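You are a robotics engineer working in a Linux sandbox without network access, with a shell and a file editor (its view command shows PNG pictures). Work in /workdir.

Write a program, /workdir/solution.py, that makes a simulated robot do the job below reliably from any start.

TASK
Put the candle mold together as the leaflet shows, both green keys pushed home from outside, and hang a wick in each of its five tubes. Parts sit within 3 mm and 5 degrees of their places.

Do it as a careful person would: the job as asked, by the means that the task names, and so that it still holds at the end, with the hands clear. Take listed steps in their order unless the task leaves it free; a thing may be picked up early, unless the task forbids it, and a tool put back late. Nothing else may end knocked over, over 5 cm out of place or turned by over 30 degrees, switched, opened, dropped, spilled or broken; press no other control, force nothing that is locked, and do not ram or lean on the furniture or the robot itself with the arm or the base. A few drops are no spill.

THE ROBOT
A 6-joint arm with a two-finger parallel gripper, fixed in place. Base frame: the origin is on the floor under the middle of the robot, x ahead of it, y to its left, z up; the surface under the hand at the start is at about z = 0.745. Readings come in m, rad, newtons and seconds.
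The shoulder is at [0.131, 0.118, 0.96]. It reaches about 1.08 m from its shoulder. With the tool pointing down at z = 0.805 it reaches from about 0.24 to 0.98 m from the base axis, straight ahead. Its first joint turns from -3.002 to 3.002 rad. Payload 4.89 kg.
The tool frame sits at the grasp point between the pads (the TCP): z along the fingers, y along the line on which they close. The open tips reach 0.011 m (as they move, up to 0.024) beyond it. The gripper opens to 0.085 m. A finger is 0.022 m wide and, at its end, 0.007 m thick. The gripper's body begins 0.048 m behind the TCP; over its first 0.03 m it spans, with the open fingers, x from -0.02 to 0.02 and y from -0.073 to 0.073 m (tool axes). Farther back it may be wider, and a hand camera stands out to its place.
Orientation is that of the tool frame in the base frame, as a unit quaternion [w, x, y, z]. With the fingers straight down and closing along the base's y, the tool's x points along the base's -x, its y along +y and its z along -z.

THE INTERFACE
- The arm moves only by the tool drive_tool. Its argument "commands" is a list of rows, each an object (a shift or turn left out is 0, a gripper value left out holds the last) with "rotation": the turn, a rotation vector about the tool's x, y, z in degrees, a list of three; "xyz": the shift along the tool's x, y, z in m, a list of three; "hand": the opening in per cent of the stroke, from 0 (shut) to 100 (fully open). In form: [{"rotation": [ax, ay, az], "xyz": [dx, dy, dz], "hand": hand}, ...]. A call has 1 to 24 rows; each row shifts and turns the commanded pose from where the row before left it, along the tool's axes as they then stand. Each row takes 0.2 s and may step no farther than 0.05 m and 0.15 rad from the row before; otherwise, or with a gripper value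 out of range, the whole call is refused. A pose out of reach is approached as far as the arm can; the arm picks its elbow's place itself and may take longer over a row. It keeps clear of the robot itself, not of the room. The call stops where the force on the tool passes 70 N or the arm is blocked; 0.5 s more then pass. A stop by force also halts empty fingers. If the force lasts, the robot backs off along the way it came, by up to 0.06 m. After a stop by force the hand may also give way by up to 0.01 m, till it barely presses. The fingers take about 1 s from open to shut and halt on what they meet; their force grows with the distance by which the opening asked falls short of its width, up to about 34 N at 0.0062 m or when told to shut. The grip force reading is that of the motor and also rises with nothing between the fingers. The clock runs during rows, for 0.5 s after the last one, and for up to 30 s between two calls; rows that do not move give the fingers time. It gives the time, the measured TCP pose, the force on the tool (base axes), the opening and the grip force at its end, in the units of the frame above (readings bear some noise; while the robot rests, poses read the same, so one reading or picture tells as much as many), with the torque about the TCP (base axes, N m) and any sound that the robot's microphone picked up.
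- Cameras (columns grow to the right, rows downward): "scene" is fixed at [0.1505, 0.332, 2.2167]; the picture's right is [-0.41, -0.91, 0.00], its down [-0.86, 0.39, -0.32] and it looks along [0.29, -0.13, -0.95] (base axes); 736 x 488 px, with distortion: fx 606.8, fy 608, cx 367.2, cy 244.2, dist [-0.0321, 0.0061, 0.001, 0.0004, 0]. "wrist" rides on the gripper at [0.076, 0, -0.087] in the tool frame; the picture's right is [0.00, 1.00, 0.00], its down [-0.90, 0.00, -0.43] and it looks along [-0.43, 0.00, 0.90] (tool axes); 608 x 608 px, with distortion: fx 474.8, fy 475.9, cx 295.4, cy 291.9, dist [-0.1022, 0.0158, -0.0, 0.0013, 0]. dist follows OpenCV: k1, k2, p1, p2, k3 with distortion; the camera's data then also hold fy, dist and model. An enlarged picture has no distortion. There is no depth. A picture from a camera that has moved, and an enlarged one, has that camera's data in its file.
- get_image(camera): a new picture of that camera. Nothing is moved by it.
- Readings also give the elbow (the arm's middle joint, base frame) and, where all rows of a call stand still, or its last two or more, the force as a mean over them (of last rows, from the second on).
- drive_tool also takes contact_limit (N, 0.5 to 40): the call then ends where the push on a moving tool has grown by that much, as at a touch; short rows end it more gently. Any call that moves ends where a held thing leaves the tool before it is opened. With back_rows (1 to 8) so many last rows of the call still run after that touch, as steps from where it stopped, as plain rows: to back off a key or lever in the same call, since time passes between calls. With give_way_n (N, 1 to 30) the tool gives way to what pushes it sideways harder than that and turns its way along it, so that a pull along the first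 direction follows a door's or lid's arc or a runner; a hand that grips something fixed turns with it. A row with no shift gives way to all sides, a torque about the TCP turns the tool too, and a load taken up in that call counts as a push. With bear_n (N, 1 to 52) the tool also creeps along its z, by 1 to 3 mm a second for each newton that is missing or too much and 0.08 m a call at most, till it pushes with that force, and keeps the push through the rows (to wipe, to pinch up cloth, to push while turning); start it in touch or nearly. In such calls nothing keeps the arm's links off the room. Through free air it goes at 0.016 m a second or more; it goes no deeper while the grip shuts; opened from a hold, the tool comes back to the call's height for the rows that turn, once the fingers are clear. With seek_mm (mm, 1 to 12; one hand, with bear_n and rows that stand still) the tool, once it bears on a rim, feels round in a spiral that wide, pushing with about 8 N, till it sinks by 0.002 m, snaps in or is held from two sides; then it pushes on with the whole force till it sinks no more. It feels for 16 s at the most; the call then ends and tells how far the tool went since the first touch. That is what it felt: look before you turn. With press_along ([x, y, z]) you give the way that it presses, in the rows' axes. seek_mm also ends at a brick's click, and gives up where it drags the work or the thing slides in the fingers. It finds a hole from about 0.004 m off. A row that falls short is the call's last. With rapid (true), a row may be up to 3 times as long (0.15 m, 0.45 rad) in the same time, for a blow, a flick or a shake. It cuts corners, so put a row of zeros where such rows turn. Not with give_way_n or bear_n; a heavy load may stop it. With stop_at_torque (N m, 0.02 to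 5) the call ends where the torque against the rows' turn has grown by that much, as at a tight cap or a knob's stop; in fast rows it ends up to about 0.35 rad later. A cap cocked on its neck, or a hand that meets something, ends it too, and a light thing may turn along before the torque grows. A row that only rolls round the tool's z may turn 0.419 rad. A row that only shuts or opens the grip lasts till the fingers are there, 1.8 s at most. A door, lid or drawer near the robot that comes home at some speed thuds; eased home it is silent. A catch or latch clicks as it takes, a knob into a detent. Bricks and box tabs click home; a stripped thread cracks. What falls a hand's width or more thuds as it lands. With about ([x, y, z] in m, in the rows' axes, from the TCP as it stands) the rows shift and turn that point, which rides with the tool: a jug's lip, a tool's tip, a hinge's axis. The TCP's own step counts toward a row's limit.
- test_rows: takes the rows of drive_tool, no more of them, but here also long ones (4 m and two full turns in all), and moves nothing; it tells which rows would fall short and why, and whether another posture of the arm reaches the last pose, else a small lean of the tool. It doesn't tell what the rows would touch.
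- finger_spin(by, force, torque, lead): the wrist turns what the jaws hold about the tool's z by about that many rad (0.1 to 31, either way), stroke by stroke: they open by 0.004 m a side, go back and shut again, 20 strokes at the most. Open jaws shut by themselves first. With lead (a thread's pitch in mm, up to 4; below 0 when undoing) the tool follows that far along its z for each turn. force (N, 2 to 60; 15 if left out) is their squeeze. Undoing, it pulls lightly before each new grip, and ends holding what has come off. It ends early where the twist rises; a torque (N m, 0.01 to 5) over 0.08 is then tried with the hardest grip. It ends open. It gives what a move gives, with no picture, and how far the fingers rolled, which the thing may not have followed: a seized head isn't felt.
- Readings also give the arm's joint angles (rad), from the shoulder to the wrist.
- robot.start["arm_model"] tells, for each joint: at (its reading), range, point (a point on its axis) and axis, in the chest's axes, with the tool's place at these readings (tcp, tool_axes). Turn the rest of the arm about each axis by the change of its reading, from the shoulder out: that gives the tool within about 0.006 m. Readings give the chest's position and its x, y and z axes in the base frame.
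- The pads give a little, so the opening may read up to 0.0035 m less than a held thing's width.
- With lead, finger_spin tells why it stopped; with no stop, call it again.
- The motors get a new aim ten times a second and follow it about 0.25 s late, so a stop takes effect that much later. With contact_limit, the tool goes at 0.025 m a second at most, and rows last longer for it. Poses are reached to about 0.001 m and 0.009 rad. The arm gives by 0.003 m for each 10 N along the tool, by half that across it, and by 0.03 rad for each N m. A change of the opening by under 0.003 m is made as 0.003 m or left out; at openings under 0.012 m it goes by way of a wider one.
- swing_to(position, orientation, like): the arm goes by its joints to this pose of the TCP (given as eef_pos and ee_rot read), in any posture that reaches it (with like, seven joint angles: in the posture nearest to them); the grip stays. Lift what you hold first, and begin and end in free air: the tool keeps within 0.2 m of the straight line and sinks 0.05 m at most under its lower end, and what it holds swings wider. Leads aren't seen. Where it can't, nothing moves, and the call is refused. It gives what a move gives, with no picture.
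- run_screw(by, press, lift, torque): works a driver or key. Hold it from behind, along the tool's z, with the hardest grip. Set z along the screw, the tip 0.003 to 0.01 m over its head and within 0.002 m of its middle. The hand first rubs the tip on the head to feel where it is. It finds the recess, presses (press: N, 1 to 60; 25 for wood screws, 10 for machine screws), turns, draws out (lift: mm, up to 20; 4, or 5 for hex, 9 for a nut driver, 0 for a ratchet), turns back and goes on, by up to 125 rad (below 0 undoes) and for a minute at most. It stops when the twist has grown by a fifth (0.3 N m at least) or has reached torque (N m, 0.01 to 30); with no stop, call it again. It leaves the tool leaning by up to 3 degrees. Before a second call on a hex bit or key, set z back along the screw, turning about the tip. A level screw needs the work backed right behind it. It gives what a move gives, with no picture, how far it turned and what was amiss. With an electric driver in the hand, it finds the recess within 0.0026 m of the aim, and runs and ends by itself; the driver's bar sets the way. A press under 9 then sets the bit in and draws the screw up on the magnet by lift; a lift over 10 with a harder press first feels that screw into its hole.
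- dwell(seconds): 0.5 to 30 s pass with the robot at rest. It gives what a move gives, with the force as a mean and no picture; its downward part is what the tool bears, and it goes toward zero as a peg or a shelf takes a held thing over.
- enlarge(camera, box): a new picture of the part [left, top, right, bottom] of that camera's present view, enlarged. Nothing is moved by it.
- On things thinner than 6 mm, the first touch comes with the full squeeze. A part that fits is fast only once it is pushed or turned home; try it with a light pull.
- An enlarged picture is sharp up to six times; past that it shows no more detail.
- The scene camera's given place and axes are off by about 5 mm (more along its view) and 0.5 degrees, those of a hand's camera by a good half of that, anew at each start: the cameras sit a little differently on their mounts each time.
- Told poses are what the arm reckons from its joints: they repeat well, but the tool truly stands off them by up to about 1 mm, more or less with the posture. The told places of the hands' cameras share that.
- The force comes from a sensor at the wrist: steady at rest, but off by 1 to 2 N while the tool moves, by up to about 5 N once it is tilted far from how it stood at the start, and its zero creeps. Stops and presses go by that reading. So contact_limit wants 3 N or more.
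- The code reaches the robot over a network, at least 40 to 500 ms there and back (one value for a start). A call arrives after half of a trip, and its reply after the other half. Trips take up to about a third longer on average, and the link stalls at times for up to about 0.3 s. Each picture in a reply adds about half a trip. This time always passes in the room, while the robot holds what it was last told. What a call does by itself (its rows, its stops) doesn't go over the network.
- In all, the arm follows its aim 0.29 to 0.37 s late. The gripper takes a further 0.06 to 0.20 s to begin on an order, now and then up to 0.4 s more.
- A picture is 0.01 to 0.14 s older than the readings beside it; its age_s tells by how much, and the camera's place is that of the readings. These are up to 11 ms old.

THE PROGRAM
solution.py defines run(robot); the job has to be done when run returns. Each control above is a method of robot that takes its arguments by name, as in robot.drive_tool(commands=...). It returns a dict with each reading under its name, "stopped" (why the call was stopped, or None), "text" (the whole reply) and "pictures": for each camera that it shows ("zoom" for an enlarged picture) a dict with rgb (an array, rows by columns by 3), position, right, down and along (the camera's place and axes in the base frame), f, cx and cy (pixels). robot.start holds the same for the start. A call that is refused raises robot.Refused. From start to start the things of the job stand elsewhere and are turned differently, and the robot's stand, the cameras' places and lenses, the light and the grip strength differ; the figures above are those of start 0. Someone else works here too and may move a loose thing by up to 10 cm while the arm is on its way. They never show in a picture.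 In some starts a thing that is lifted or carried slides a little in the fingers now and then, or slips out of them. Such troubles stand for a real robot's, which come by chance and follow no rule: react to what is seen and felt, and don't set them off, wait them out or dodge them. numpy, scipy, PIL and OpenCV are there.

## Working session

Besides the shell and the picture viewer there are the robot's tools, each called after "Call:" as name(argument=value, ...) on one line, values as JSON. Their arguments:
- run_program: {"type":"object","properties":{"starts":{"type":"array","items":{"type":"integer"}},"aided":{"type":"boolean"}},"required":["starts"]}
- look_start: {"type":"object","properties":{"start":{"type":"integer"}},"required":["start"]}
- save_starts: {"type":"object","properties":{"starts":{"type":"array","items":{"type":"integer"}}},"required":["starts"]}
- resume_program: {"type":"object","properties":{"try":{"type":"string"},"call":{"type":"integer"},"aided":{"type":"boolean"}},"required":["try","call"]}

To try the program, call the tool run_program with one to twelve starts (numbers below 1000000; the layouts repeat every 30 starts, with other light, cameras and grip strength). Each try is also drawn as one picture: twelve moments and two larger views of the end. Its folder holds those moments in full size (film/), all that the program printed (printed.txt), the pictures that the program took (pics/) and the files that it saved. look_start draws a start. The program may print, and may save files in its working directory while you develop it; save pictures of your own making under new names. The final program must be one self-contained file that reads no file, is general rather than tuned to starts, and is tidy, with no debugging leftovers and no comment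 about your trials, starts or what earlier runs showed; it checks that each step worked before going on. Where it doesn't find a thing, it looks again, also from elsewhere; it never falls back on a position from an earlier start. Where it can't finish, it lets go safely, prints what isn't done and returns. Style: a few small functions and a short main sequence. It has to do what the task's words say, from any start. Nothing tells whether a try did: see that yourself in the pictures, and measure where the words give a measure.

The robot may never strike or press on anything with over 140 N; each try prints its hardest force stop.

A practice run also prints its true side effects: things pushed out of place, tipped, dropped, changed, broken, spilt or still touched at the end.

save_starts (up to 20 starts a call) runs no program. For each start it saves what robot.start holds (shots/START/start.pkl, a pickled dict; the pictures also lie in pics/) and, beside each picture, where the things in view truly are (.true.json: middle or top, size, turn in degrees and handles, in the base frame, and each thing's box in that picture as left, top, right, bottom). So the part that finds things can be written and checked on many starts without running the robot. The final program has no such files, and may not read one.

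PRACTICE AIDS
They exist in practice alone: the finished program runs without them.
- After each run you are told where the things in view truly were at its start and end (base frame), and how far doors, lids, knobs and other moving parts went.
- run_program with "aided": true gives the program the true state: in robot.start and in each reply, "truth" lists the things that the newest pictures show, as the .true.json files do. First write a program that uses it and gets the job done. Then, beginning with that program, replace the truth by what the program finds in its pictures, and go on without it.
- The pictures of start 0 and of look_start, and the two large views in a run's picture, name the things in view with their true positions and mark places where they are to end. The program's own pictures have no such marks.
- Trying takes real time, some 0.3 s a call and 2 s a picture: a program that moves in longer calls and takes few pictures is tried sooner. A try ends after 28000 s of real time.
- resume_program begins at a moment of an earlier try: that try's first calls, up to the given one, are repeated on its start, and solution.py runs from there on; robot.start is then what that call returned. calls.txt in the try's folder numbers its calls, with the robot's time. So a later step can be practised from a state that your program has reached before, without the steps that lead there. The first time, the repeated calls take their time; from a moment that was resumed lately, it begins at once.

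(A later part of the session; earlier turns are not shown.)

Call:
run_program(starts=[0,1,2,3,4,5,7,8,16,18,22,26])

```text
start 0: the program ran to its end; ended at 1241 s after 548 calls; force stops 0; side effects: none; picture: runs/017_start0/film.png
truly, at the start (base frame, m): soapstone mold base middle [0.583, 0.112, 0.754], turned 82.0 degrees; rubber tip cup middle [0.591, 0.442, 0.765], turned -157.0 degrees; tin candle tube middle [0.769, 0.534, 0.765], turned 127.0 degrees; waxed wick middle [0.718, -0.098, 0.82], turned 6.0 degrees; rubber tip cup middle [0.506, 0.476, 0.753], turned -94.0 degrees; tin candle tube middle [0.528, 0.326, 0.81], turned -81.0 degrees; waxed wick middle [0.723, -0.147, 0.82], turned 6.0 degrees; rubber tip cup middle [0.598, 0.371, 0.765], turned 88.0 degrees; tin candle tube middle [0.572, 0.299, 0.81], turned 89.0 degrees; waxed wick middle [0.728, -0.197, 0.82], turned 6.0 degrees; rubber tip cup middle [0.54, 0.394, 0.765], turned -19.0 degrees; tin candle tube middle [0.667, 0.418, 0.81], turned -152.0 degrees; waxed wick middle [0.733, -0.247, 0.82], turned 6.0 degrees; rubber tip cup middle [0.64, 0.32, 0.765], turned -90.0 degrees; tin candle tube middle [0.72, 0.32, 0.814], turned -90.0 degrees; waxed wick middle [0.738, -0.297, 0.82], turned 6.0 degrees
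truly, at the end (base frame, m): soapstone mold base middle [0.583, 0.112, 0.754], turned 82.0 degrees; rubber tip cup middle [0.578, 0.077, 0.763], turned -130.0 degrees; tin candle tube middle [0.592, 0.184, 0.812], turned -120.0 degrees; waxed wick middle [0.586, 0.148, 0.83], turned -7.0 degrees; rubber tip cup middle [0.573, 0.041, 0.763], turned -87.0 degrees; tin candle tube middle [0.583, 0.113, 0.812], turned -60.0 degrees; waxed wick middle [0.577, 0.077, 0.83], turned -8.0 degrees; rubber tip cup middle [0.587, 0.148, 0.763], turned -110.0 degrees; tin candle tube middle [0.573, 0.041, 0.812], turned 143.0 degrees; waxed wick middle [0.593, 0.184, 0.83], turned -8.0 degrees; rubber tip cup middle [0.592, 0.184, 0.763], turned -7.0 degrees; tin candle tube middle [0.578, 0.078, 0.812], turned -123.0 degrees; waxed wick middle [0.583, 0.112, 0.83], turned -8.0 degrees; rubber tip cup middle [0.584, 0.112, 0.763], turned -1.0 degrees; tin candle tube middle [0.587, 0.148, 0.812], turned -60.0 degrees; waxed wick middle [0.571, 0.042, 0.83], turned -8.0 degrees
The mold is together and all five wicks hang in it.

start 1: the program ran to its end; ended at 1193 s after 554 calls; force stops 0; side effects: none; picture: runs/017_start1/film.png
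truly, at the start (base frame, m): soapstone mold base middle [0.691, 0.008, 0.754], turned -13.0 degrees; rubber tip cup middle [0.586, 0.351, 0.753], turned -153.0 degrees; tin candle tube middle [0.643, 0.195, 0.81], turned -101.0 degrees; waxed wick middle [0.82, -0.2, 0.82], turned 0.0 degrees; rubber tip cup middle [0.744, 0.4, 0.765], turned -14.0 degrees; tin candle tube middle [0.82, 0.37, 0.814], turned -90.0 degrees; waxed wick middle [0.82, -0.25, 0.82], turned 0.0 degrees; rubber tip cup middle [0.576, 0.418, 0.753], turned -164.0 degrees; tin candle tube middle [0.82, 0.32, 0.814], turned -90.0 degrees; waxed wick middle [0.82, -0.3, 0.82], turned 0.0 degrees; rubber tip cup middle [0.673, 0.354, 0.765], turned 55.0 degrees; tin candle tube middle [0.755, 0.192, 0.81], turned -155.0 degrees; waxed wick middle [0.82, -0.35, 0.82], turned 0.0 degrees; rubber tip cup middle [0.775, 0.316, 0.765], turned 54.0 degrees; tin candle tube middle [0.693, 0.222, 0.81], turned 116.0 degrees; waxed wick middle [0.82, -0.4, 0.82], turned 0.0 degrees
truly, at the end (base frame, m): soapstone mold base middle [0.691, 0.008, 0.754], turned -13.0 degrees; rubber tip cup middle [0.761, -0.008, 0.763], turned -147.0 degrees; tin candle tube middle [0.762, -0.008, 0.812], turned -110.0 degrees; waxed wick middle [0.656, 0.017, 0.83], turned 77.0 degrees; rubber tip cup middle [0.657, 0.017, 0.763], turned -40.0 degrees; tin candle tube middle [0.658, 0.017, 0.812], turned -143.0 degrees; waxed wick middle [0.692, 0.009, 0.83], turned 77.0 degrees; rubber tip cup middle [0.691, 0.009, 0.763], turned 160.0 degrees; tin candle tube middle [0.623, 0.025, 0.812], turned -110.0 degrees; waxed wick middle [0.622, 0.024, 0.83], turned 77.0 degrees; rubber tip cup middle [0.727, 0.0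, 0.763], turned -34.0 degrees; tin candle tube middle [0.692, 0.008, 0.812], turned -171.0 degrees; waxed wick middle [0.762, -0.007, 0.83], turned 77.0 degrees; rubber tip cup middle [0.622, 0.025, 0.763], turned -108.0 degrees; tin candle tube middle [0.728, 0.0, 0.812], turned 106.0 degrees; waxed wick middle [0.727, 0.001, 0.83], turned 77.0 degrees
The mold is together and all five wicks hang in it.

start 2: the program ran to its end; ended at 1046 s after 501 calls; force stops 0; side effects: none; picture: runs/017_start2/film.png
truly, at the start (base frame, m): soapstone mold base middle [0.589, 0.091, 0.754], turned -27.0 degrees; rubber tip cup middle [0.64, 0.52, 0.765], turned -90.0 degrees; tin candle tube middle [0.72, 0.52, 0.814], turned -90.0 degrees; waxed wick middle [0.728, -0.121, 0.82], turned -3.0 degrees; rubber tip cup middle [0.472, 0.409, 0.753], turned 44.0 degrees; tin candle tube middle [0.672, 0.382, 0.81], turned -138.0 degrees; waxed wick middle [0.725, -0.171, 0.82], turned -3.0 degrees; rubber tip cup middle [0.626, 0.444, 0.765], turned -63.0 degrees; tin candle tube middle [0.72, 0.42, 0.814], turned -90.0 degrees; waxed wick middle [0.723, -0.221, 0.82], turned -3.0 degrees; rubber tip cup middle [0.509, 0.361, 0.758], turned -52.0 degrees; tin candle tube middle [0.583, 0.29, 0.81], turned -74.0 degrees; waxed wick middle [0.721, -0.271, 0.82], turned -3.0 degrees; rubber tip cup middle [0.64, 0.32, 0.765], turned -90.0 degrees; tin candle tube middle [0.695, 0.354, 0.769], turned 78.0 degrees; waxed wick middle [0.718, -0.321, 0.82], turned -3.0 degrees
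truly, at the end (base frame, m): soapstone mold base middle [0.589, 0.091, 0.754], turned -27.0 degrees; tin candle tube middle [0.557, 0.107, 0.812], turned -120.0 degrees; waxed wick middle [0.654, 0.059, 0.83], turned 64.0 degrees; tin candle tube middle [0.589, 0.091, 0.812], turned -157.0 degrees; waxed wick middle [0.622, 0.075, 0.83], turned 64.0 degrees; tin candle tube middle [0.622, 0.074, 0.812], turned -108.0 degrees; waxed wick middle [0.525, 0.123, 0.83], turned 64.0 degrees; tin candle tube middle [0.654, 0.058, 0.812], turned -90.0 degrees; waxed wick middle [0.589, 0.092, 0.83], turned 64.0 degrees; tin candle tube middle [0.524, 0.123, 0.812], turned -4.0 degrees; waxed wick middle [0.558, 0.108, 0.83], turned 63.0 degrees; walnut post middle [0.685, 0.042, 0.814], turned 153.0 degrees; green wooden key middle [0.687, 0.042, 0.863], turned -27.0 degrees; walnut post middle [0.493, 0.139, 0.814], turned -27.0 degrees; green wooden key middle [0.491, 0.139, 0.863], turned 153.0 degrees; oak top plank middle [0.589, 0.091, 0.848], turned 154.0 degrees
The mold is together and all five wicks hang in it.

start 3: the program ran to its end; ended at 1411 s after 581 calls; force stops 0; side effects: none; picture: runs/017_start3/film.png
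truly, at the start (base frame, m): soapstone mold base middle [0.589, 0.099, 0.754], turned 8.0 degrees; rubber tip cup middle [0.469, 0.47, 0.753], turned 65.0 degrees; tin candle tube middle [0.73, 0.565, 0.814], turned -92.0 degrees; waxed wick middle [0.716, -0.051, 0.82], turned 0.0 degrees; rubber tip cup middle [0.649, 0.555, 0.765], turned 143.0 degrees; tin candle tube middle [0.674, 0.374, 0.81], turned -173.0 degrees; waxed wick middle [0.715, -0.101, 0.82], turned 0.0 degrees; rubber tip cup middle [0.566, 0.513, 0.765], turned -178.0 degrees; tin candle tube middle [0.68, 0.464, 0.81], turned -168.0 degrees; waxed wick middle [0.715, -0.151, 0.82], turned 0.0 degrees; rubber tip cup middle [0.644, 0.418, 0.765], turned -92.0 degrees; tin candle tube middle [0.538, 0.373, 0.81], turned 41.0 degrees; waxed wick middle [0.715, -0.201, 0.82], turned 0.0 degrees; rubber tip cup middle [0.621, 0.377, 0.765], turned -119.0 degrees; tin candle tube middle [0.723, 0.365, 0.814], turned -92.0 degrees; waxed wick middle [0.715, -0.251, 0.82], turned 0.0 degrees
truly, at the end (base frame, m): soapstone mold base middle [0.589, 0.099, 0.754], turned 8.0 degrees; tin candle tube middle [0.661, 0.11, 0.812], turned -132.0 degrees; waxed wick middle [0.553, 0.095, 0.83], turned 98.0 degrees; tin candle tube middle [0.554, 0.093, 0.812], turned 172.0 degrees; waxed wick middle [0.625, 0.105, 0.83], turned 99.0 degrees; tin candle tube middle [0.519, 0.089, 0.812], turned -160.0 degrees; waxed wick middle [0.66, 0.11, 0.83], turned 98.0 degrees; tin candle tube middle [0.589, 0.1, 0.812], turned 20.0 degrees; waxed wick middle [0.518, 0.089, 0.83], turned 99.0 degrees; tin candle tube middle [0.626, 0.104, 0.812], turned -105.0 degrees; waxed wick middle [0.59, 0.099, 0.83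], turned 99.0 degrees; walnut post middle [0.696, 0.114, 0.814], turned 9.0 degrees; green wooden key middle [0.697, 0.114, 0.863], turned 8.0 degrees; walnut post middle [0.482, 0.083, 0.814], turned -171.0 degrees; green wooden key middle [0.48, 0.084, 0.863], turned -171.0 degrees; oak top plank middle [0.589, 0.099, 0.848], turned -172.0 degrees
Setback: a key is not where it was.
Setback: the hand was stopped: stopped in row 5: the held thing left the tool; the commanded pose is now the measured one.
Setback: the hand was stopped: stopped in row 5: the held thing left the tool; the commanded pose is now the measured one.
The mold is together and all five wicks hang in it.

start 4: the program ran to its end; ended at 1315 s after 606 calls; force stops 0; side effects: none; picture: runs/017_start4/film.png
truly, at the start (base frame, m): soapstone mold base middle [0.609, 0.114, 0.754], turned -18.0 degrees; rubber tip cup middle [0.64, 0.47, 0.765], turned -90.0 degrees; tin candle tube middle [0.72, 0.47, 0.814], turned -90.0 degrees; waxed wick middle [0.692, -0.139, 0.82], turned 18.0 degrees; rubber tip cup middle [0.505, 0.378, 0.757], turned 88.0 degrees; tin candle tube middle [0.68, 0.422, 0.81], turned -86.0 degrees; waxed wick middle [0.708, -0.186, 0.82], turned 18.0 degrees; rubber tip cup middle [0.64, 0.37, 0.765], turned -90.0 degrees; tin candle tube middle [0.72, 0.37, 0.814], turned -90.0 degrees; waxed wick middle [0.724, -0.234, 0.82], turned 18.0 degrees; rubber tip cup middle [0.484, 0.443, 0.753], turned 102.0 degrees; tin candle tube middle [0.72, 0.32, 0.814], turned -90.0 degrees; waxed wick middle [0.739, -0.281, 0.82], turned 18.0 degrees; rubber tip cup middle [0.613, 0.249, 0.765], turned -169.0 degrees; tin candle tube middle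 [0.665, 0.319, 0.81], turned -101.0 degrees; waxed wick middle [0.755, -0.329, 0.82], turned 18.0 degrees
truly, at the end (base frame, m): soapstone mold base middle [0.609, 0.113, 0.754], turned -18.0 degrees; tin candle tube middle [0.643, 0.103, 0.812], turned -113.0 degrees; waxed wick middle [0.574, 0.124, 0.83], turned 72.0 degrees; tin candle tube middle [0.609, 0.113, 0.812], turned -72.0 degrees; waxed wick middle [0.644, 0.104, 0.83], turned 72.0 degrees; tin candle tube middle [0.573, 0.124, 0.812], turned -138.0 degrees; waxed wick middle [0.677, 0.091, 0.83], turned 72.0 degrees; tin candle tube middle [0.679, 0.092, 0.812], turned -100.0 degrees; waxed wick middle [0.609, 0.113, 0.83], turned 73.0 degrees; tin candle tube middle [0.541, 0.135, 0.812], turned -112.0 degrees; waxed wick middle [0.54, 0.136, 0.83], turned 72.0 degrees; walnut post middle [0.711, 0.08, 0.814], turned 163.0 degrees; green wooden key middle [0.713, 0.08, 0.863], turned -17.0 degrees; walnut post middle [0.506, 0.147, 0.814], turned 162.0 degrees; green wooden key middle [0.505, 0.147, 0.863], turned 162.0 degrees; oak top plank middle [0.609, 0.113, 0.848], turned -18.0 degrees
Setback: the hand was stopped: stopped in row 4: the held thing left the tool; the commanded pose is now the measured one.
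Setback: a key is not where it was.
Setback: a wick is not where it was.
The mold is together and all five wicks hang in it.

start 5: the program ran to its end; ended at 821 s after 393 calls; force stops 0; side effects: none; picture: runs/017_start5/film.png
truly, at the start (base frame, m): soapstone mold base middle [0.448, 0.589, 0.754], turned 53.0 degrees; rubber tip cup middle [0.078, 0.722, 0.753], turned -34.0 degrees; tin candle tube middle [0.154, 0.908, 0.81], turned -94.0 degrees; waxed wick middle [0.678, 0.521, 0.82], turned 40.0 degrees; rubber tip cup middle [0.13, 0.776, 0.765], turned 146.0 degrees; tin candle tube middle [0.215, 0.867, 0.81], turned -105.0 degrees; waxed wick middle [0.71, 0.483, 0.82], turned 40.0 degrees; rubber tip cup middle [0.138, 0.715, 0.753], turned -141.0 degrees; tin candle tube middle [0.227, 0.691, 0.81], turned 12.0 degrees; waxed wick middle [0.743, 0.445, 0.82], turned 40.0 degrees; rubber tip cup middle [0.229, 0.776, 0.765], turned -5.0 degrees; tin candle tube middle [0.262, 0.839, 0.81], turned -133.0 degrees; waxed wick middle [0.775, 0.407, 0.82], turned 40.0 degrees; rubber tip cup middle [0.297, 0.779, 0.765], turned 134.0 degrees; tin candle tube middle [0.354, 0.806, 0.814], turned -45.0 degrees; waxed wick middle [0.807, 0.368, 0.82], turned 40.0 degrees
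truly, at the end (base frame, m): soapstone mold base middle [0.448, 0.589, 0.754], turned 53.0 degrees; rubber tip cup middle [0.404, 0.533, 0.763], turned -69.0 degrees; tin candle tube middle [0.154, 0.908, 0.81], turned -94.0 degrees; waxed wick middle [0.678, 0.521, 0.82], turned 40.0 degrees; rubber tip cup middle [0.449, 0.59, 0.763], turned 89.0 degrees; tin candle tube middle [0.215, 0.867, 0.81], turned -105.0 degrees; waxed wick middle [0.71, 0.483, 0.82], turned 40.0 degrees; rubber tip cup middle [0.426, 0.561, 0.763], turned -138.0 degrees; tin candle tube middle [0.227, 0.691, 0.81], turned 12.0 degrees; waxed wick middle [0.743, 0.445, 0.82], turned 40.0 degrees; rubber tip cup middle [0.492, 0.647, 0.763], turned -55.0 degrees; tin candle tube middle [0.262, 0.839, 0.81], turned -133.0 degrees; waxed wick middle [0.775, 0.407, 0.82], turned 40.0 degrees; rubber tip cup middle [0.47, 0.618, 0.763], turned -64.0 degrees; tin candle tube middle [0.354, 0.806, 0.814], turned -45.0 degrees; waxed wick middle [0.807, 0.368, 0.82], turned 40.0 degrees
Setback: the post does not go in.
Setback: a key is not where it was.
Setback: the key cannot be set down as it sits in the fingers.
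Setback: the key cannot be set down as it sits in the fingers.
Setback: the key cannot be set down as it sits in the fingers.
Setback: the key cannot be set down as it sits in the fingers.
Setback: the key cannot be set down as it sits in the fingers.
Giving up: the key cannot be set down as it sits in the fingers.
Not in place: 1 x key, 5 x tube, 5 x wick

start 7: the program ran to its end; ended at 1035 s after 504 calls; force stops 0; side effects: none; picture: runs/017_start7/film.png
truly, at the start (base frame, m): soapstone mold base middle [0.647, 0.075, 0.754], turned -24.0 degrees; rubber tip cup middle [0.64, 0.52, 0.765], turned -90.0 degrees; tin candle tube middle [0.536, 0.324, 0.81], turned -22.0 degrees; waxed wick middle [0.721, -0.113, 0.82], turned -2.0 degrees; rubber tip cup middle [0.579, 0.465, 0.765], turned 10.0 degrees; tin candle tube middle [0.596, 0.521, 0.81], turned 58.0 degrees; waxed wick middle [0.719, -0.163, 0.82], turned -2.0 degrees; rubber tip cup middle [0.523, 0.416, 0.765], turned 85.0 degrees; tin candle tube middle [0.684, 0.418, 0.81], turned -150.0 degrees; waxed wick middle [0.717, -0.213, 0.82], turned -2.0 degrees; rubber tip cup middle [0.602, 0.369, 0.765], turned -67.0 degrees; tin candle tube middle [0.72, 0.37, 0.814], turned -90.0 degrees; waxed wick middle [0.715, -0.263, 0.82], turned -2.0 degrees; rubber tip cup middle [0.606, 0.326, 0.765], turned -176.0 degrees; tin candle tube middle [0.72, 0.32, 0.814], turned -90.0 degrees; waxed wick middle [0.713, -0.313, 0.82], turned -2.0 degrees
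truly, at the end (base frame, m): soapstone mold base middle [0.647, 0.075, 0.754], turned -24.0 degrees; tin candle tube middle [0.616, 0.09, 0.812], turned -46.0 degrees; waxed wick middle [0.715, 0.047, 0.83], turned 66.0 degrees; tin candle tube middle [0.715, 0.047, 0.812], turned 29.0 degrees; waxed wick middle [0.648, 0.076, 0.83], turned 66.0 degrees; tin candle tube middle [0.682, 0.061, 0.812], turned -150.0 degrees; waxed wick middle [0.583, 0.106, 0.83], turned 67.0 degrees; tin candle tube middle [0.649, 0.076, 0.812], turned -152.0 degrees; waxed wick middle [0.681, 0.061, 0.83], turned 67.0 degrees; tin candle tube middle [0.583, 0.105, 0.812], turned -107.0 degrees; waxed wick middle [0.616, 0.09, 0.83], turned 66.0 degrees; walnut post middle [0.549, 0.118, 0.814], turned 156.0 degrees; green wooden key middle [0.748, 0.031, 0.863], turned -24.0 degrees; walnut post middle [0.747, 0.032, 0.814], turned -24.0 degrees; green wooden key middle [0.548, 0.119, 0.863], turned 156.0 degrees; oak top plank middle [0.649, 0.075, 0.848], turned -24.0 degrees
Setback: the fingers did not close on the cup.
The mold is together and all five wicks hang in it.

start 8: the program ran to its end; ended at 1280 s after 614 calls; force stops 0; side effects: none; picture: runs/017_start8/film.png
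truly, at the start (base frame, m): soapstone mold base middle [0.488, 0.49, 0.754], turned 85.0 degrees; rubber tip cup middle [0.167, 0.686, 0.757], turned 130.0 degrees; tin candle tube middle [0.195, 0.809, 0.81], turned 27.0 degrees; waxed wick middle [0.717, 0.446, 0.82], turned 46.0 degrees; rubber tip cup middle [0.233, 0.756, 0.765], turned 113.0 degrees; tin candle tube middle [0.31, 0.764, 0.81], turned 47.0 degrees; waxed wick middle [0.753, 0.411, 0.82], turned 46.0 degrees; rubber tip cup middle [0.256, 0.803, 0.765], turned -148.0 degrees; tin candle tube middle [0.354, 0.806, 0.814], turned -45.0 degrees; waxed wick middle [0.789, 0.377, 0.82], turned 46.0 degrees; rubber tip cup middle [0.211, 0.587, 0.753], turned -147.0 degrees; tin candle tube middle [0.368, 0.689, 0.81], turned -100.0 degrees; waxed wick middle [0.825, 0.342, 0.82], turned 46.0 degrees; rubber tip cup middle [0.346, 0.641, 0.765], turned 82.0 degrees; tin candle tube middle [0.424, 0.735, 0.814], turned -45.0 degrees; waxed wick middle [0.861, 0.307, 0.82], turned 46.0 degrees
truly, at the end (base frame, m): soapstone mold base middle [0.488, 0.49, 0.754], turned 84.0 degrees; rubber tip cup middle [0.496, 0.562, 0.763], turned -124.0 degrees; tin candle tube middle [0.485, 0.455, 0.812], turned -12.0 degrees; waxed wick middle [0.717, 0.446, 0.82], turned 46.0 degrees; tin candle tube middle [0.492, 0.526, 0.812], turned 32.0 degrees; waxed wick middle [0.753, 0.411, 0.82], turned 46.0 degrees; tin candle tube middle [0.427, 0.726, 0.814], turned -59.0 degrees; waxed wick middle [0.789, 0.377, 0.82], turned 46.0 degrees; tin candle tube middle [0.482, 0.418, 0.812], turned -103.0 degrees; waxed wick middle [0.825, 0.342, 0.82], turned 46.0 degrees; tin candle tube middle [0.489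, 0.491, 0.812], turned -58.0 degrees; waxed wick middle [0.861, 0.307, 0.82], turned 46.0 degrees; walnut post middle [0.478, 0.383, 0.814], turned 85.0 degrees; walnut post middle [0.499, 0.598, 0.814], turned 85.0 degrees; green wooden key middle [0.478, 0.381, 0.863], turned -95.0 degrees; oak top plank middle [0.488, 0.49, 0.848], turned 85.0 degrees
Setback: the fingers did not close on the cup.
Setback: the hand was stopped: stopped in row 16: the held thing left the tool; the commanded pose is now the measured one.
Setback: the fingers did not close on the cup.
Setback: the hand was stopped: stopped in row 18: the held thing left the tool; the commanded pose is now the measured one.
Setback: the tube does not go in.
Setback: the tube does not go in.
Setback: the tube does not go in.
Giving up: the tube does not go in.
Not in place: 1 x tube, 5 x wick

start 16: the program ran to its end; ended at 1431 s after 586 calls; force stops 0; side effects: none; picture: runs/017_start16/film.png
truly, at the start (base frame, m): soapstone mold base middle [0.602, 0.095, 0.754], turned -25.0 degrees; rubber tip cup middle [0.622, 0.518, 0.765], turned 98.0 degrees; tin candle tube middle [0.684, 0.423, 0.81], turned 58.0 degrees; waxed wick middle [0.723, -0.118, 0.82], turned 2.0 degrees; rubber tip cup middle [0.522, 0.378, 0.765], turned -175.0 degrees; tin candle tube middle [0.597, 0.299, 0.81], turned -35.0 degrees; waxed wick middle [0.725, -0.168, 0.82], turned 2.0 degrees; rubber tip cup middle [0.605, 0.419, 0.765], turned -44.0 degrees; tin candle tube middle [0.67, 0.476, 0.81], turned 132.0 degrees; waxed wick middle [0.726, -0.218, 0.82], turned 2.0 degrees; rubber tip cup middle [0.552, 0.455, 0.765], turned 64.0 degrees; tin candle tube middle [0.72,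 0.37, 0.814], turned -90.0 degrees; waxed wick middle [0.727, -0.268, 0.82], turned 2.0 degrees; rubber tip cup middle [0.653, 0.348, 0.765], turned -163.0 degrees; tin candle tube middle [0.542, 0.332, 0.81], turned 46.0 degrees; waxed wick middle [0.729, -0.318, 0.82], turned 2.0 degrees
truly, at the end (base frame, m): soapstone mold base middle [0.602, 0.095, 0.754], turned -25.0 degrees; tin candle tube middle [0.537, 0.125, 0.812], turned 50.0 degrees; waxed wick middle [0.602, 0.096, 0.83], turned 65.0 degrees; tin candle tube middle [0.636, 0.08, 0.812], turned -63.0 degrees; waxed wick middle [0.569, 0.11, 0.83], turned 65.0 degrees; tin candle tube middle [0.603, 0.096, 0.812], turned 163.0 degrees; waxed wick middle [0.668, 0.065, 0.83], turned 65.0 degrees; tin candle tube middle [0.57, 0.111, 0.812], turned -106.0 degrees; waxed wick middle [0.635, 0.08, 0.83], turned 65.0 degrees; tin candle tube middle [0.668, 0.065, 0.812], turned 29.0 degrees; waxed wick middle [0.537, 0.126, 0.83], turned 65.0 degrees; walnut post middle [0.7, 0.05, 0.814], turned -25.0 degrees; green wooden key middle [0.503, 0.141, 0.863], turned 155.0 degrees; walnut post middle [0.504, 0.141, 0.814], turned 155.0 degrees; green wooden key middle [0.702, 0.05, 0.863], turned -25.0 degrees; oak top plank middle [0.602, 0.096, 0.848], turned -25.0 degrees
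Setback: the hand was stopped: stopped in row 9: the held thing left the tool; the commanded pose is now the measured one.
Setback: the fingers did not close on the cup.
Setback: the fingers did not close on the cup.
The mold is together and all five wicks hang in it.

start 18: the program ran to its end; ended at 302 s after 131 calls; force stops 0; side effects: none; picture: runs/017_start18/film.png
truly, at the start (base frame, m): soapstone mold base middle [0.669, 0.066, 0.754], turned -78.0 degrees; rubber tip cup middle [0.557, 0.462, 0.753], turned 105.0 degrees; tin candle tube middle [0.77, 0.47, 0.814], turned -90.0 degrees; waxed wick middle [0.795, -0.166, 0.82], turned -7.0 degrees; rubber tip cup middle [0.696, 0.446, 0.765], turned -86.0 degrees; tin candle tube middle [0.637, 0.483, 0.81], turned -137.0 degrees; waxed wick middle [0.789, -0.216, 0.82], turned -7.0 degrees; rubber tip cup middle [0.69, 0.37, 0.765], turned -90.0 degrees; tin candle tube middle [0.593, 0.242, 0.81], turned -22.0 degrees; waxed wick middle [0.783, -0.266, 0.82], turned -7.0 degrees; rubber tip cup middle [0.646, 0.361, 0.765], turned -66.0 degrees; tin candle tube middle [0.77, 0.32, 0.814], turned -90.0 degrees; waxed wick middle [0.778, -0.315, 0.82], turned -7.0 degrees; rubber tip cup middle [0.713, 0.312, 0.765], turned -106.0 degrees; tin candle tube middle [0.719, 0.262, 0.81], turned 40.0 degrees; waxed wick middle [0.772, -0.365, 0.82], turned -7.0 degrees
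truly, at the end (base frame, m): soapstone mold base middle [0.669, 0.066, 0.754], turned -78.0 degrees; rubber tip cup middle [0.661, 0.101, 0.763], turned 106.0 degrees; tin candle tube middle [0.77, 0.47, 0.814], turned -90.0 degrees; waxed wick middle [0.795, -0.166, 0.82], turned -7.0 degrees; rubber tip cup middle [0.676, 0.031, 0.763], turned -152.0 degrees; tin candle tube middle [0.637, 0.483, 0.81], turned -137.0 degrees; waxed wick middle [0.789, -0.216, 0.82], turned -7.0 degrees; waxed wick middle [0.783, -0.266, 0.82], turned -7.0 degrees; rubber tip cup middle [0.684, -0.005, 0.763], turned -92.0 degrees; waxed wick middle [0.778, -0.315, 0.82], turned -7.0 degrees; rubber tip cup middle [0.669, 0.066, 0.763], turned -120.0 degrees; waxed wick middle [0.772, -0.365, 0.82], turned -7.0 degrees; walnut post middle [0.557, 0.403, 0.808], turned -18.0 degrees; green wooden key middle [0.533, 0.345, 0.755], turned -36.0 degrees; walnut post middle [0.5, -0.297, 0.756], turned -50.0 degrees; green wooden key middle [0.62, -0.243, 0.767], turned 55.0 degrees
Setback: a cup is not where it was.
Setback: no cup can be taken.
Setback: no cup can be taken.
Setback: no cup can be taken.
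Setback: no cup can be taken.
Setback: no cup can be taken.
Setback: no cup can be taken.
Giving up: no cup can be taken.
Not in place: 1 x cup, 2 x post, 1 x plate, 2 x key, 5 x tube, 5 x wick

start 22: the program ran to its end; ended at 1168 s after 518 calls; force stops 0; side effects: none; picture: runs/017_start22/film.png
truly, at the start (base frame, m): soapstone mold base middle [0.725, -0.014, 0.754], turned 15.0 degrees; rubber tip cup middle [0.716, 0.419, 0.765], turned 149.0 degrees; tin candle tube middle [0.78, 0.377, 0.81], turned -176.0 degrees; waxed wick middle [0.806, -0.171, 0.82], turned 5.0 degrees; rubber tip cup middle [0.74, 0.37, 0.765], turned -90.0 degrees; tin candle tube middle [0.761, 0.259, 0.81], turned 177.0 degrees; waxed wick middle [0.811, -0.221, 0.82], turned 5.0 degrees; rubber tip cup middle [0.691, 0.32, 0.765], turned 47.0 degrees; tin candle tube middle [0.82, 0.32, 0.814], turned -90.0 degrees; waxed wick middle [0.815, -0.27, 0.82], turned 5.0 degrees; rubber tip cup middle [0.577, 0.396, 0.753], turned -167.0 degrees; tin candle tube middle [0.82, 0.27, 0.814], turned -90.0 degrees; waxed wick middle [0.82, -0.32, 0.82], turned 5.0 degrees; rubber tip cup middle [0.766, 0.302, 0.765], turned -179.0 degrees; tin candle tube middle [0.656, 0.229, 0.81], turned 73.0 degrees; waxed wick middle [0.824, -0.37, 0.82], turned 5.0 degrees
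truly, at the end (base frame, m): soapstone mold base middle [0.726, -0.014, 0.754], turned 15.0 degrees; rubber tip cup middle [0.691, -0.023, 0.763], turned 145.0 degrees; tin candle tube middle [0.725, -0.014, 0.812], turned -176.0 degrees; waxed wick middle [0.726, -0.013, 0.83], turned -75.0 degrees; rubber tip cup middle [0.725, -0.014, 0.763], turned -72.0 degrees; tin candle tube middle [0.795, 0.005, 0.812], turned -157.0 degrees; waxed wick middle [0.692, -0.022, 0.83], turned -74.0 degrees; rubber tip cup middle [0.76, -0.005, 0.763], turned 1.0 degrees; tin candle tube middle [0.761, -0.004, 0.812], turned -113.0 degrees; waxed wick middle [0.795, 0.006, 0.83], turned -75.0 degrees; rubber tip cup middle [0.656, -0.033, 0.763], turned 86.0 degrees; tin candle tube middle [0.691, -0.022, 0.812], turned -145.0 degrees; waxed wick middle [0.656, -0.031, 0.83], turned -75.0 degrees; rubber tip cup middle [0.795, 0.005, 0.763], turned 180.0 degrees; tin candle tube middle [0.656, -0.032, 0.812], turned 69.0 degrees; waxed wick middle [0.761, -0.004, 0.83], turned -75.0 degrees
Setback: a cup is not where it was.
The mold is together and all five wicks hang in it.

start 26: the program ran to its end; ended at 1343 s after 571 calls; force stops 0; side effects: none; picture: runs/017_start26/film.png
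truly, at the start (base frame, m): soapstone mold base middle [0.643, -0.121, 0.754], turned -32.0 degrees; rubber tip cup middle [0.58, 0.19, 0.765], turned -139.0 degrees; tin candle tube middle [0.66, 0.326, 0.81], turned -58.0 degrees; waxed wick middle [0.727, -0.297, 0.82], turned 0.0 degrees; rubber tip cup middle [0.633, 0.165, 0.765], turned -35.0 degrees; tin candle tube middle [0.62, 0.107, 0.81], turned -146.0 degrees; waxed wick middle [0.727, -0.347, 0.82], turned 0.0 degrees; rubber tip cup middle [0.517, 0.247, 0.765], turned 172.0 degrees; tin candle tube middle [0.717, 0.272, 0.814], turned -164.0 degrees; waxed wick middle [0.727, -0.397, 0.82], turned 0.0 degrees; rubber tip cup middle [0.465, 0.197, 0.753], turned -7.0 degrees; tin candle tube middle [0.718, 0.171, 0.814], turned -88.0 degrees; waxed wick middle [0.727, -0.447, 0.82], turned 0.0 degrees; rubber tip cup middle [0.526, 0.1, 0.765], turned 119.0 degrees; tin candle tube middle [0.672, 0.108, 0.81], turned 175.0 degrees; waxed wick middle [0.728, -0.497, 0.82], turned 0.0 degrees
truly, at the end (base frame, m): soapstone mold base middle [0.643, -0.121, 0.754], turned -32.0 degrees; tin candle tube middle [0.643, -0.12, 0.812], turned -98.0 degrees; waxed wick middle [0.613, -0.102, 0.83], turned 58.0 degrees; tin candle tube middle [0.613, -0.102, 0.812], turned -130.0 degrees; waxed wick middle [0.704, -0.16, 0.83], turned 58.0 degrees; tin candle tube middle [0.704, -0.16, 0.812], turned 154.0 degrees; waxed wick middle [0.583, -0.083, 0.83], turned 58.0 degrees; tin candle tube middle [0.674, -0.14, 0.812], turned -118.0 degrees; waxed wick middle [0.673, -0.139, 0.83], turned 58.0 degrees; tin candle tube middle [0.581, -0.082, 0.812], turned -9.0 degrees; waxed wick middle [0.644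, -0.121, 0.83], turned 58.0 degrees; walnut post middle [0.734, -0.178, 0.814], turned -32.0 degrees; green wooden key middle [0.735, -0.18, 0.863], turned -32.0 degrees; walnut post middle [0.552, -0.064, 0.814], turned -32.0 degrees; green wooden key middle [0.55, -0.063, 0.863], turned 148.0 degrees; oak top plank middle [0.643, -0.122, 0.848], turned -32.0 degrees
Setback: a cup is not where it was.
Setback: a tube is not where it was.
The mold is together and all five wicks hang in it.
```

```bash
cd /workdir && cp -r src v/src_017
ls runs/017_start5 | head -30; grep -v "^    " runs/017_start5/log.txt | tail -80
```

```text
calls.txt
end.pkl
film
film.png
log.txt
pics
printed.txt
s037.pkl
s056.pkl
s075.pkl
s094.pkl
s115.pkl
s134.pkl
s138.pkl
s158.pkl
s195.pkl
s207.pkl
s226.pkl
s230.pkl
s255.pkl
s259.pkl
s264.pkl
s273.pkl
s293.pkl
s302.pkl
s313.pkl
s322.pkl
s333.pkl
s342.pkl
s353.pkl
  held key [ 0.3  0.4 -0.2] [0.  1.2 0. ] score 1.38
  held key [ 0.3  0.5 -0.2] [-0.   1.3  0. ] score 1.42
  anchor base [-0.3  0.4  0. ] 0.00 deg 59 0.88
  held key [ 0.3  0.4 -0.2] [-0.   1.4 -0. ] score 1.43
  anchor base [0. 0. 0.] 0.00 deg 0 0.00
  anchor base [0. 0. 0.] 0.00 deg 0 0.00
  touch 0.9
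  home: short by -1.7 F [-0.4  1.2  0.9] 
  track key [1.  0.4 0. ] 0.2 deg, score 1.32
  set down key [514, 678, 863] tilt 0 slot None [115.   -0.6  90. ] 0.2 deg [977s #293]
  tactic 1 1 0.5 False [977s #293]
  tactic 1 1 0.9 False [983s #293]
plan key [102, 713, 755] tilt 0 slot None cost 0.84 tip [-12.7   0.    6.7] slant 15 way 1 [998s #293]
  track key [-0.1 -0.1  0. ] 0.4 deg, score 1.39
  track key [-0.4  0.1  0. ] 0.1 deg, score 1.43
  gripped 14.1 of 14.0, off -0.1 0.8
  held key [-0.   0.2 -0.4] [-0.  1. -0.] score 1.43
TROUBLE the key cannot be set down as it sits in the fingers [1036s #302]
  held key [-0.   0.2 -0.4] [-0.   0.9  0. ] score 1.43
  held key [-0.   0.2 -0.4] [-0.   0.9  0. ] score 1.44
  held key [ 0.   0.2 -0.4] [ 0.   1.1 -0. ] score 1.44
  home: short by -0.1 F [-0.4 -0.4  0.9] stopped
  track key [-0.3 -0.   0. ] 0.1 deg, score 1.38
  set down key [396, 327, 755] tilt 0 slot None [-236.6 -120.   -18. ] 0.1 deg [1066s #312]
  tactic 1 1 0.5 False [1069s #313]
  tactic 1 1 0.9 False [1072s #313]
plan key [396, 327, 755] tilt 0 slot None cost 0.84 tip [-12.7   0.    6.7] slant 15 way 1 [1084s #313]
  track key [ 0.1 -0.5  0. ] 0.1 deg, score 1.39
  track key [-0.2  0.3  0. ] 0.1 deg, score 1.31
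  gripped 14.1 of 14.0, off -0.0 0.2
  held key [-0.   0.4 -0.5] [ 0.   1.2 -0. ] score 1.44
TROUBLE the key cannot be set down as it sits in the fingers [1117s #322]
  held key [-0.   0.4 -0.5] [0.  1.2 0. ] score 1.44
  held key [-0.   0.4 -0.5] [ 0.   1.2 -0. ] score 1.44
  held key [ 0.   0.4 -0.6] [-0.   1.6 -0. ] score 1.44
  home: short by -0.4 F [-0.5 -1.4 -0.1] stopped
  track key [0.1 0.1 0. ] 0.5 deg, score 1.38
  set down key [397, 327, 755] tilt 0 slot None [-236.2 -120.3  -18. ] 0.5 deg [1145s #332]
  tactic 1 1 0.5 False [1148s #333]
  tactic 1 1 0.9 False [1151s #333]
plan key [397, 327, 755] tilt 0 slot None cost 0.84 tip [-12.7   0.    6.7] slant 15 way 1 [1158s #333]
  track key [ 0.1 -0.2  0. ] 0.0 deg, score 1.41
  track key [-0.1  0.1  0. ] 0.0 deg, score 1.33
  gripped 14.1 of 14.0, off -0.4 0.2
  held key [ 0.1  0.2 -0.2] [ 0.   0.8 -0. ] score 1.43
TROUBLE the key cannot be set down as it sits in the fingers [1194s #342]
  held key [ 0.1  0.2 -0.2] [-0.   0.8  0. ] score 1.43
  held key [ 0.1  0.2 -0.2] [ 0.   0.7 -0. ] score 1.43
  held key [ 0.   0.2 -0.1] [ 0.   0.4 -0. ] score 1.44
  home: short by 0.5 F [-0.8 -1.   0.7] stopped
  track key [ 0.1 -0.2  0. ] 0.1 deg, score 1.35
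  set down key [397, 327, 755] tilt 0 slot None [-236.4 -120.5  -18. ] 0.1 deg [1219s #352]
  tactic 1 1 0.5 False [1222s #353]
  tactic 1 1 0.9 False [1236s #353]
plan key [397, 327, 755] tilt 0 slot None cost 0.84 tip [-12.7   0.    6.7] slant 15 way 1 [1256s #353]
  track key [ 0.1 -0.3  0. ] 0.1 deg, score 1.39
  track key [-0.3  0.4  0. ] 0.1 deg, score 1.38
  gripped 14.1 of 14.0, off -0.5 0.0
  held key [ 0.4  0.4 -0. ] [-0.   0.8  0. ] score 1.44
TROUBLE the key cannot be set down as it sits in the fingers [1288s #362]
  held key [0.4 0.4 0. ] [-0.   0.8 -0. ] score 1.44
  held key [0.4 0.4 0. ] [-0.   0.7 -0. ] score 1.44
  held key [0.3 0.4 0. ] [-0.   0.5  0. ] score 1.44
  home: short by -0.0 F [-0.3 -0.5  0.3] stopped
  track key [-0.1 -0.1  0. ] 0.5 deg, score 1.38
  set down key [397, 327, 755] tilt 0 slot None [-236.5 -120.2  -18. ] 0.5 deg [1308s #372]
  tactic 1 1 0.5 False [1310s #373]
  tactic 1 1 0.9 False [1317s #373]
plan key [397, 327, 755] tilt 0 slot None cost 0.84 tip [-12.7   0.    6.7] slant 15 way 1 [1324s #373]
  track key [ 0.1 -0.1  0. ] 0.2 deg, score 1.39
  track key [-0.1  0.3  0. ] 0.2 deg, score 1.32
  gripped 14.1 of 14.0, off 0.2 -0.2
  held key [ 0.1  0.4 -0.3] [-0.   0.8  0. ] score 1.44
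TROUBLE the key cannot be set down as it sits in the fingers [1353s #382]
  held key [ 0.1  0.4 -0.3] [0.  0.8 0. ] score 1.44
  held key [ 0.   0.4 -0.3] [ 0.   0.7 -0. ] score 1.44
  held key [ 0.   0.4 -0.2] [0.  0.6 0. ] score 1.44
  home: short by -0.3 F [-0.4  0.  -0.2] stopped
  track key [ 0.2 -0.3  0. ] 0.4 deg, score 1.38
  set down key [397, 327, 755] tilt 0 slot None [-236.5 -120.6  -18. ] 0.4 deg [1374s #392]
```

```bash
cd /workdir && cat pv.py rd.py top.py t6.py mkres.py
```

```text
exec(open('/workdir/rd.py').read())
# pv.py run n1 n2 ... [crop=l,t,r,b] [k=scale] -> v/a.png   (n = call number of the get_image)
run=sys.argv[1]; a=dict(x.split('=') for x in sys.argv[2:] if '=' in x); ns=[int(x) for x in sys.argv[2:] if '=' not in x]; ims=[]
for n in ns:
    im=cv2.imread(picfile(run,n)); im=(255*(im/255.)**0.7).astype(np.uint8)
    if 'crop' in a: l,t,r,b=map(int,a['crop'].split(',')); im=im[t:b,l:r]
    k=float(a.get('k',1)); im=cv2.resize(im,None,fx=k,fy=k,interpolation=cv2.INTER_CUBIC if k>1 else cv2.INTER_AREA)
    cv2.putText(im,str(n),(3,14),0,0.5,(0,255,255),1); ims.append(im)
cv2.imwrite('/workdir/v/a.png',tile(ims,int(a.get('cols',3))))
# helpers for looking into a run offline
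import glob,json,os,sys
for f in sorted(glob.glob('/workdir/src/[a-z]_*.py')): exec(open(f).read())
np.set_printoptions(precision=2,suppress=True,linewidth=200)
def load(f): return pickle.load(open(f,'rb'))
def rundir(r): return '/workdir/v' if r=='v' else (glob.glob(f'/workdir/runs/{r}') or glob.glob(f'/workdir/runs/{r}*'))[0]
def state(r,name='survey'):
    D=load(f'{rundir(r)}/{name}.pkl'); W=[]
    for k,T,c,slot in D['things']:
        t=Thing(k,frame(T[:3,3],T[:3,2],T[:3,0]),Shape([c*1000],spacing=8) if c is not None else None); t.slot=slot; W.append(t)
    D['W']=W; return D
def rview(r,n,D,width=None):
    f=picfile(r,n)[:-4]; P=json.load(open(f+'.json')); P['rgb']=cv2.imread(f+'.png')[:,:,::-1]
    v=View(P,D['mount'],D['wood']); v.hand=v.told@inv(LENS)
    if width: v.blinds=[(hand_at(width,True).grown(1.5*MM),v.hand)]
    return v
def draw(view,items,k=1,crop=None,gamma=0.7):
    im=(255*(view.rgb[:,:,::-1]/255.)**gamma).astype(np.uint8); im=cv2.resize(im,None,fx=k,fy=k,interpolation=cv2.INTER_CUBIC)
    for j,(shape,T) in enumerate(items):
        idx=visible_edges(view,shape,T)
        for u in view.project(apply(T,shape.points[idx])):
            u=(u+0.5)*k-0.5; cv2.circle(im,(int(u[0]*16),int(u[1]*16)),12,[(255,255,0),(0,255,0),(255,0,255),(255,0,0)][j%4],-1,cv2.LINE_AA,4)
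    if crop: l,t,r,b=(int(x*k) for x in crop); im=im[t:b,l:r]
    return im
def show(T): return '%s rpy %s'%(np.round(T[:3,3]*1000,1),np.round(Rotation.from_matrix(T[:3,:3]).as_euler('xyz',degrees=True),1))
def tile(ims,cols):
    H=max(i.shape[0] for i in ims);W=max(i.shape[1] for i in ims)
    out=[cv2.copyMakeBorder(i,0,H-i.shape[0],0,W-i.shape[1],0) for i in ims]
    while len(out)>cols and len(out)%cols: out.append(out[0]*0)
    return np.vstack([np.hstack(out[i:i+cols]) for i in range(0,len(out),cols)])

def picfile(r,n):
    d=rundir(r); calls=[int(l.split()[0]) for l in open(d+'/calls.txt') if 'get_image' in l]
    fs=sorted(glob.glob(d+'/pics/*wrist.png'),key=lambda f:int(os.path.basename(f).split('_')[0]))
    m=dict(zip(calls[::-1],fs[::-1])); return m[n] if n in m else m[n-1]
# top.py RUN:DUMP ... -> v/a.png : plan view round the loose things of the next kind
exec(open('/workdir/t6.py').read().split("if __name__")[0])
COL={'cup':(0,0,255),'key':(0,160,0),'post':(20,60,110),'tube':(160,160,160),'wick':(0,220,220),'plate':(0,130,220),'cloth':(0,100,0),'leaflet':(255,200,200),'base':(120,90,90)}
def topview(cell,centre,extra=(),k=1400,n=480):
    im=np.full((n,n,3),255,np.uint8); polys=[]
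    for shape,T,kind in [(t.shape,t.T,t.kind) for t in cell.things]+list(extra):
        for s in shape.solids:
            P=apply(T,s); uv=np.c_[n/2-(P[:,1]-centre[1])*k,n/2-(P[:,0]-centre[0])*k]
            polys.append((P[:,2].max(),cv2.convexHull(uv.round().astype(np.int32)),kind))
    for z,h,kind in sorted(polys,key=lambda p:p[0]):
        o=im.copy(); cv2.fillConvexPoly(o,h,COL.get(kind,(170,200,230) if kind!='hand' else (60,60,60))); im=cv2.addWeighted(im,0.5 if kind!='hand' else 0.85,o,0.5 if kind!='hand' else 0.15,0); cv2.polylines(im,[h],True,(0,0,0),1)
    return im
if __name__=='__main__':
    ims=[]
    for arg in sys.argv[1:]:
        cell=world(arg); kind=next(k for k in SLOTS if cell.open_slots(k))
        for t in cell.every(kind):
            if t.loose:
                print(arg,describe(t),show(t.T),'zmin %.1f'%((apply(t.T,t.shape.corners)[:,2].min()-cell.floor)/MM))
                im=topview(cell,t.middle); cv2.putText(im,arg,(3,14),0,0.5,(0,0,0),1); ims.append(im)
    cv2.imwrite('/workdir/v/a.png',tile(ims,3))
# virtual run: plans all moves on a saved world (dataset start number, or RUN:DUMP) with ideal execution
exec(open('/workdir/rd.py').read())
import types
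def world(arg):
    cell=Cell.__new__(Cell)
    if ':' in arg:
        r,n=arg.split(':'); D=state(r,n); W=D['W']; J=Kinematics.__new__(Kinematics); vars(J).update(D['joints'])
        for t,p in zip(W,D['parked']): t.parked=p
    else:
        W=[Thing(k,T,Shape([c*1000],spacing=8) if c is not None else None) for k,T,c in load(f'v/world{arg}.pkl')]; J=Kinematics(load(f'shots/{arg}/start.pkl'))
    cell.snags=[]; cell.things,cell.held,cell.arm=W,None,types.SimpleNamespace(joints=J); cell.base=cell.every('base')[0]; cell.floor=cell.base.T[2,3]-18*MM
    return cell
def save(cell,f):
    pickle.dump(dict(things=[(t.kind,t.T,t.shape.solids[0] if t.kind=='cloth' else None,t.slot) for t in cell.things],parked=[t.parked for t in cell.things],joints=vars(cell.arm.joints)),open(f,'wb'))
def log(*a,level=0): pass
if __name__=='__main__':
  for arg in sys.argv[1:]:
    cell=world(arg); t00=time.time(); out=[]
    for _ in range(int(os.environ.get('N',45))):
        kind=next((k for k in SLOTS if cell.open_slots(k)),None)
        if kind is None: break
        t0=time.time()
        try: p=choose(cell,kind)
        except Trouble as e: out.append('FAIL %s (%.0fs)'%(e,time.time()-t0)); save(cell,'v/fail_%s.pkl'%arg.replace(':','_')); break
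        t=p.thing; c,g=best_goal(cell.room(t),p.goals,p.grasp.G,p.grasp.width,6)
        hand=t.T@p.pinch
        note='%s%s%s %.1f'%(t.kind,'' if t.upright else '~','' if g.slot is not None else '>rack' if g.anchor else '>stand' if g.T[2,2]>0.9 else '>lie',p.cost)
        if angle(hand[:3,2],-UP)>20: note+=' s%.0f'%angle(hand[:3,2],-UP)
        if len(p.way)>1: note+=' w%d'%len(p.way)
        if time.time()-t0>10: note+=' (%.0fs)'%(time.time()-t0)
        out.append(note)
        t.T=shift(z=-g.drop)@g.T; t.parked=True; cell.claim(t)
    print(arg,'%.0fs:'%(time.time()-t00),', '.join(out),flush=True)
# mkres.py RUN DUMP [script.py]: builds solution.py so that it goes on from that dump
import sys,glob,pickle,zlib,base64,subprocess,numpy as np
exec(open('/workdir/rd.py').read())
d=rundir(sys.argv[1]); D=load(f'{d}/{sys.argv[2]}.pkl')
if 'joints' not in D:
    st=load('shots/%s/start.pkl'%d.split('start')[-1]); D.update(joints=vars(Kinematics(st)),parked=[False]*len(D['things']),offsets=[np.zeros(6)],aim=None,grip=D['width'],way_back=[],clues=[],call=0)
text=base64.b64encode(zlib.compress(pickle.dumps(D))).decode()
body=open(sys.argv[3]).read() if len(sys.argv)>3 else 'def go(cell):\n    work(cell)\n'
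open('v/resume.py','w').write('\n'+body+f'\ndef run(robot):\n    go(restore(robot, "{text}"))\n')
subprocess.run(['./build.sh','v/resume.py']); print(d.split('/')[-1],'call',D['call'])
```

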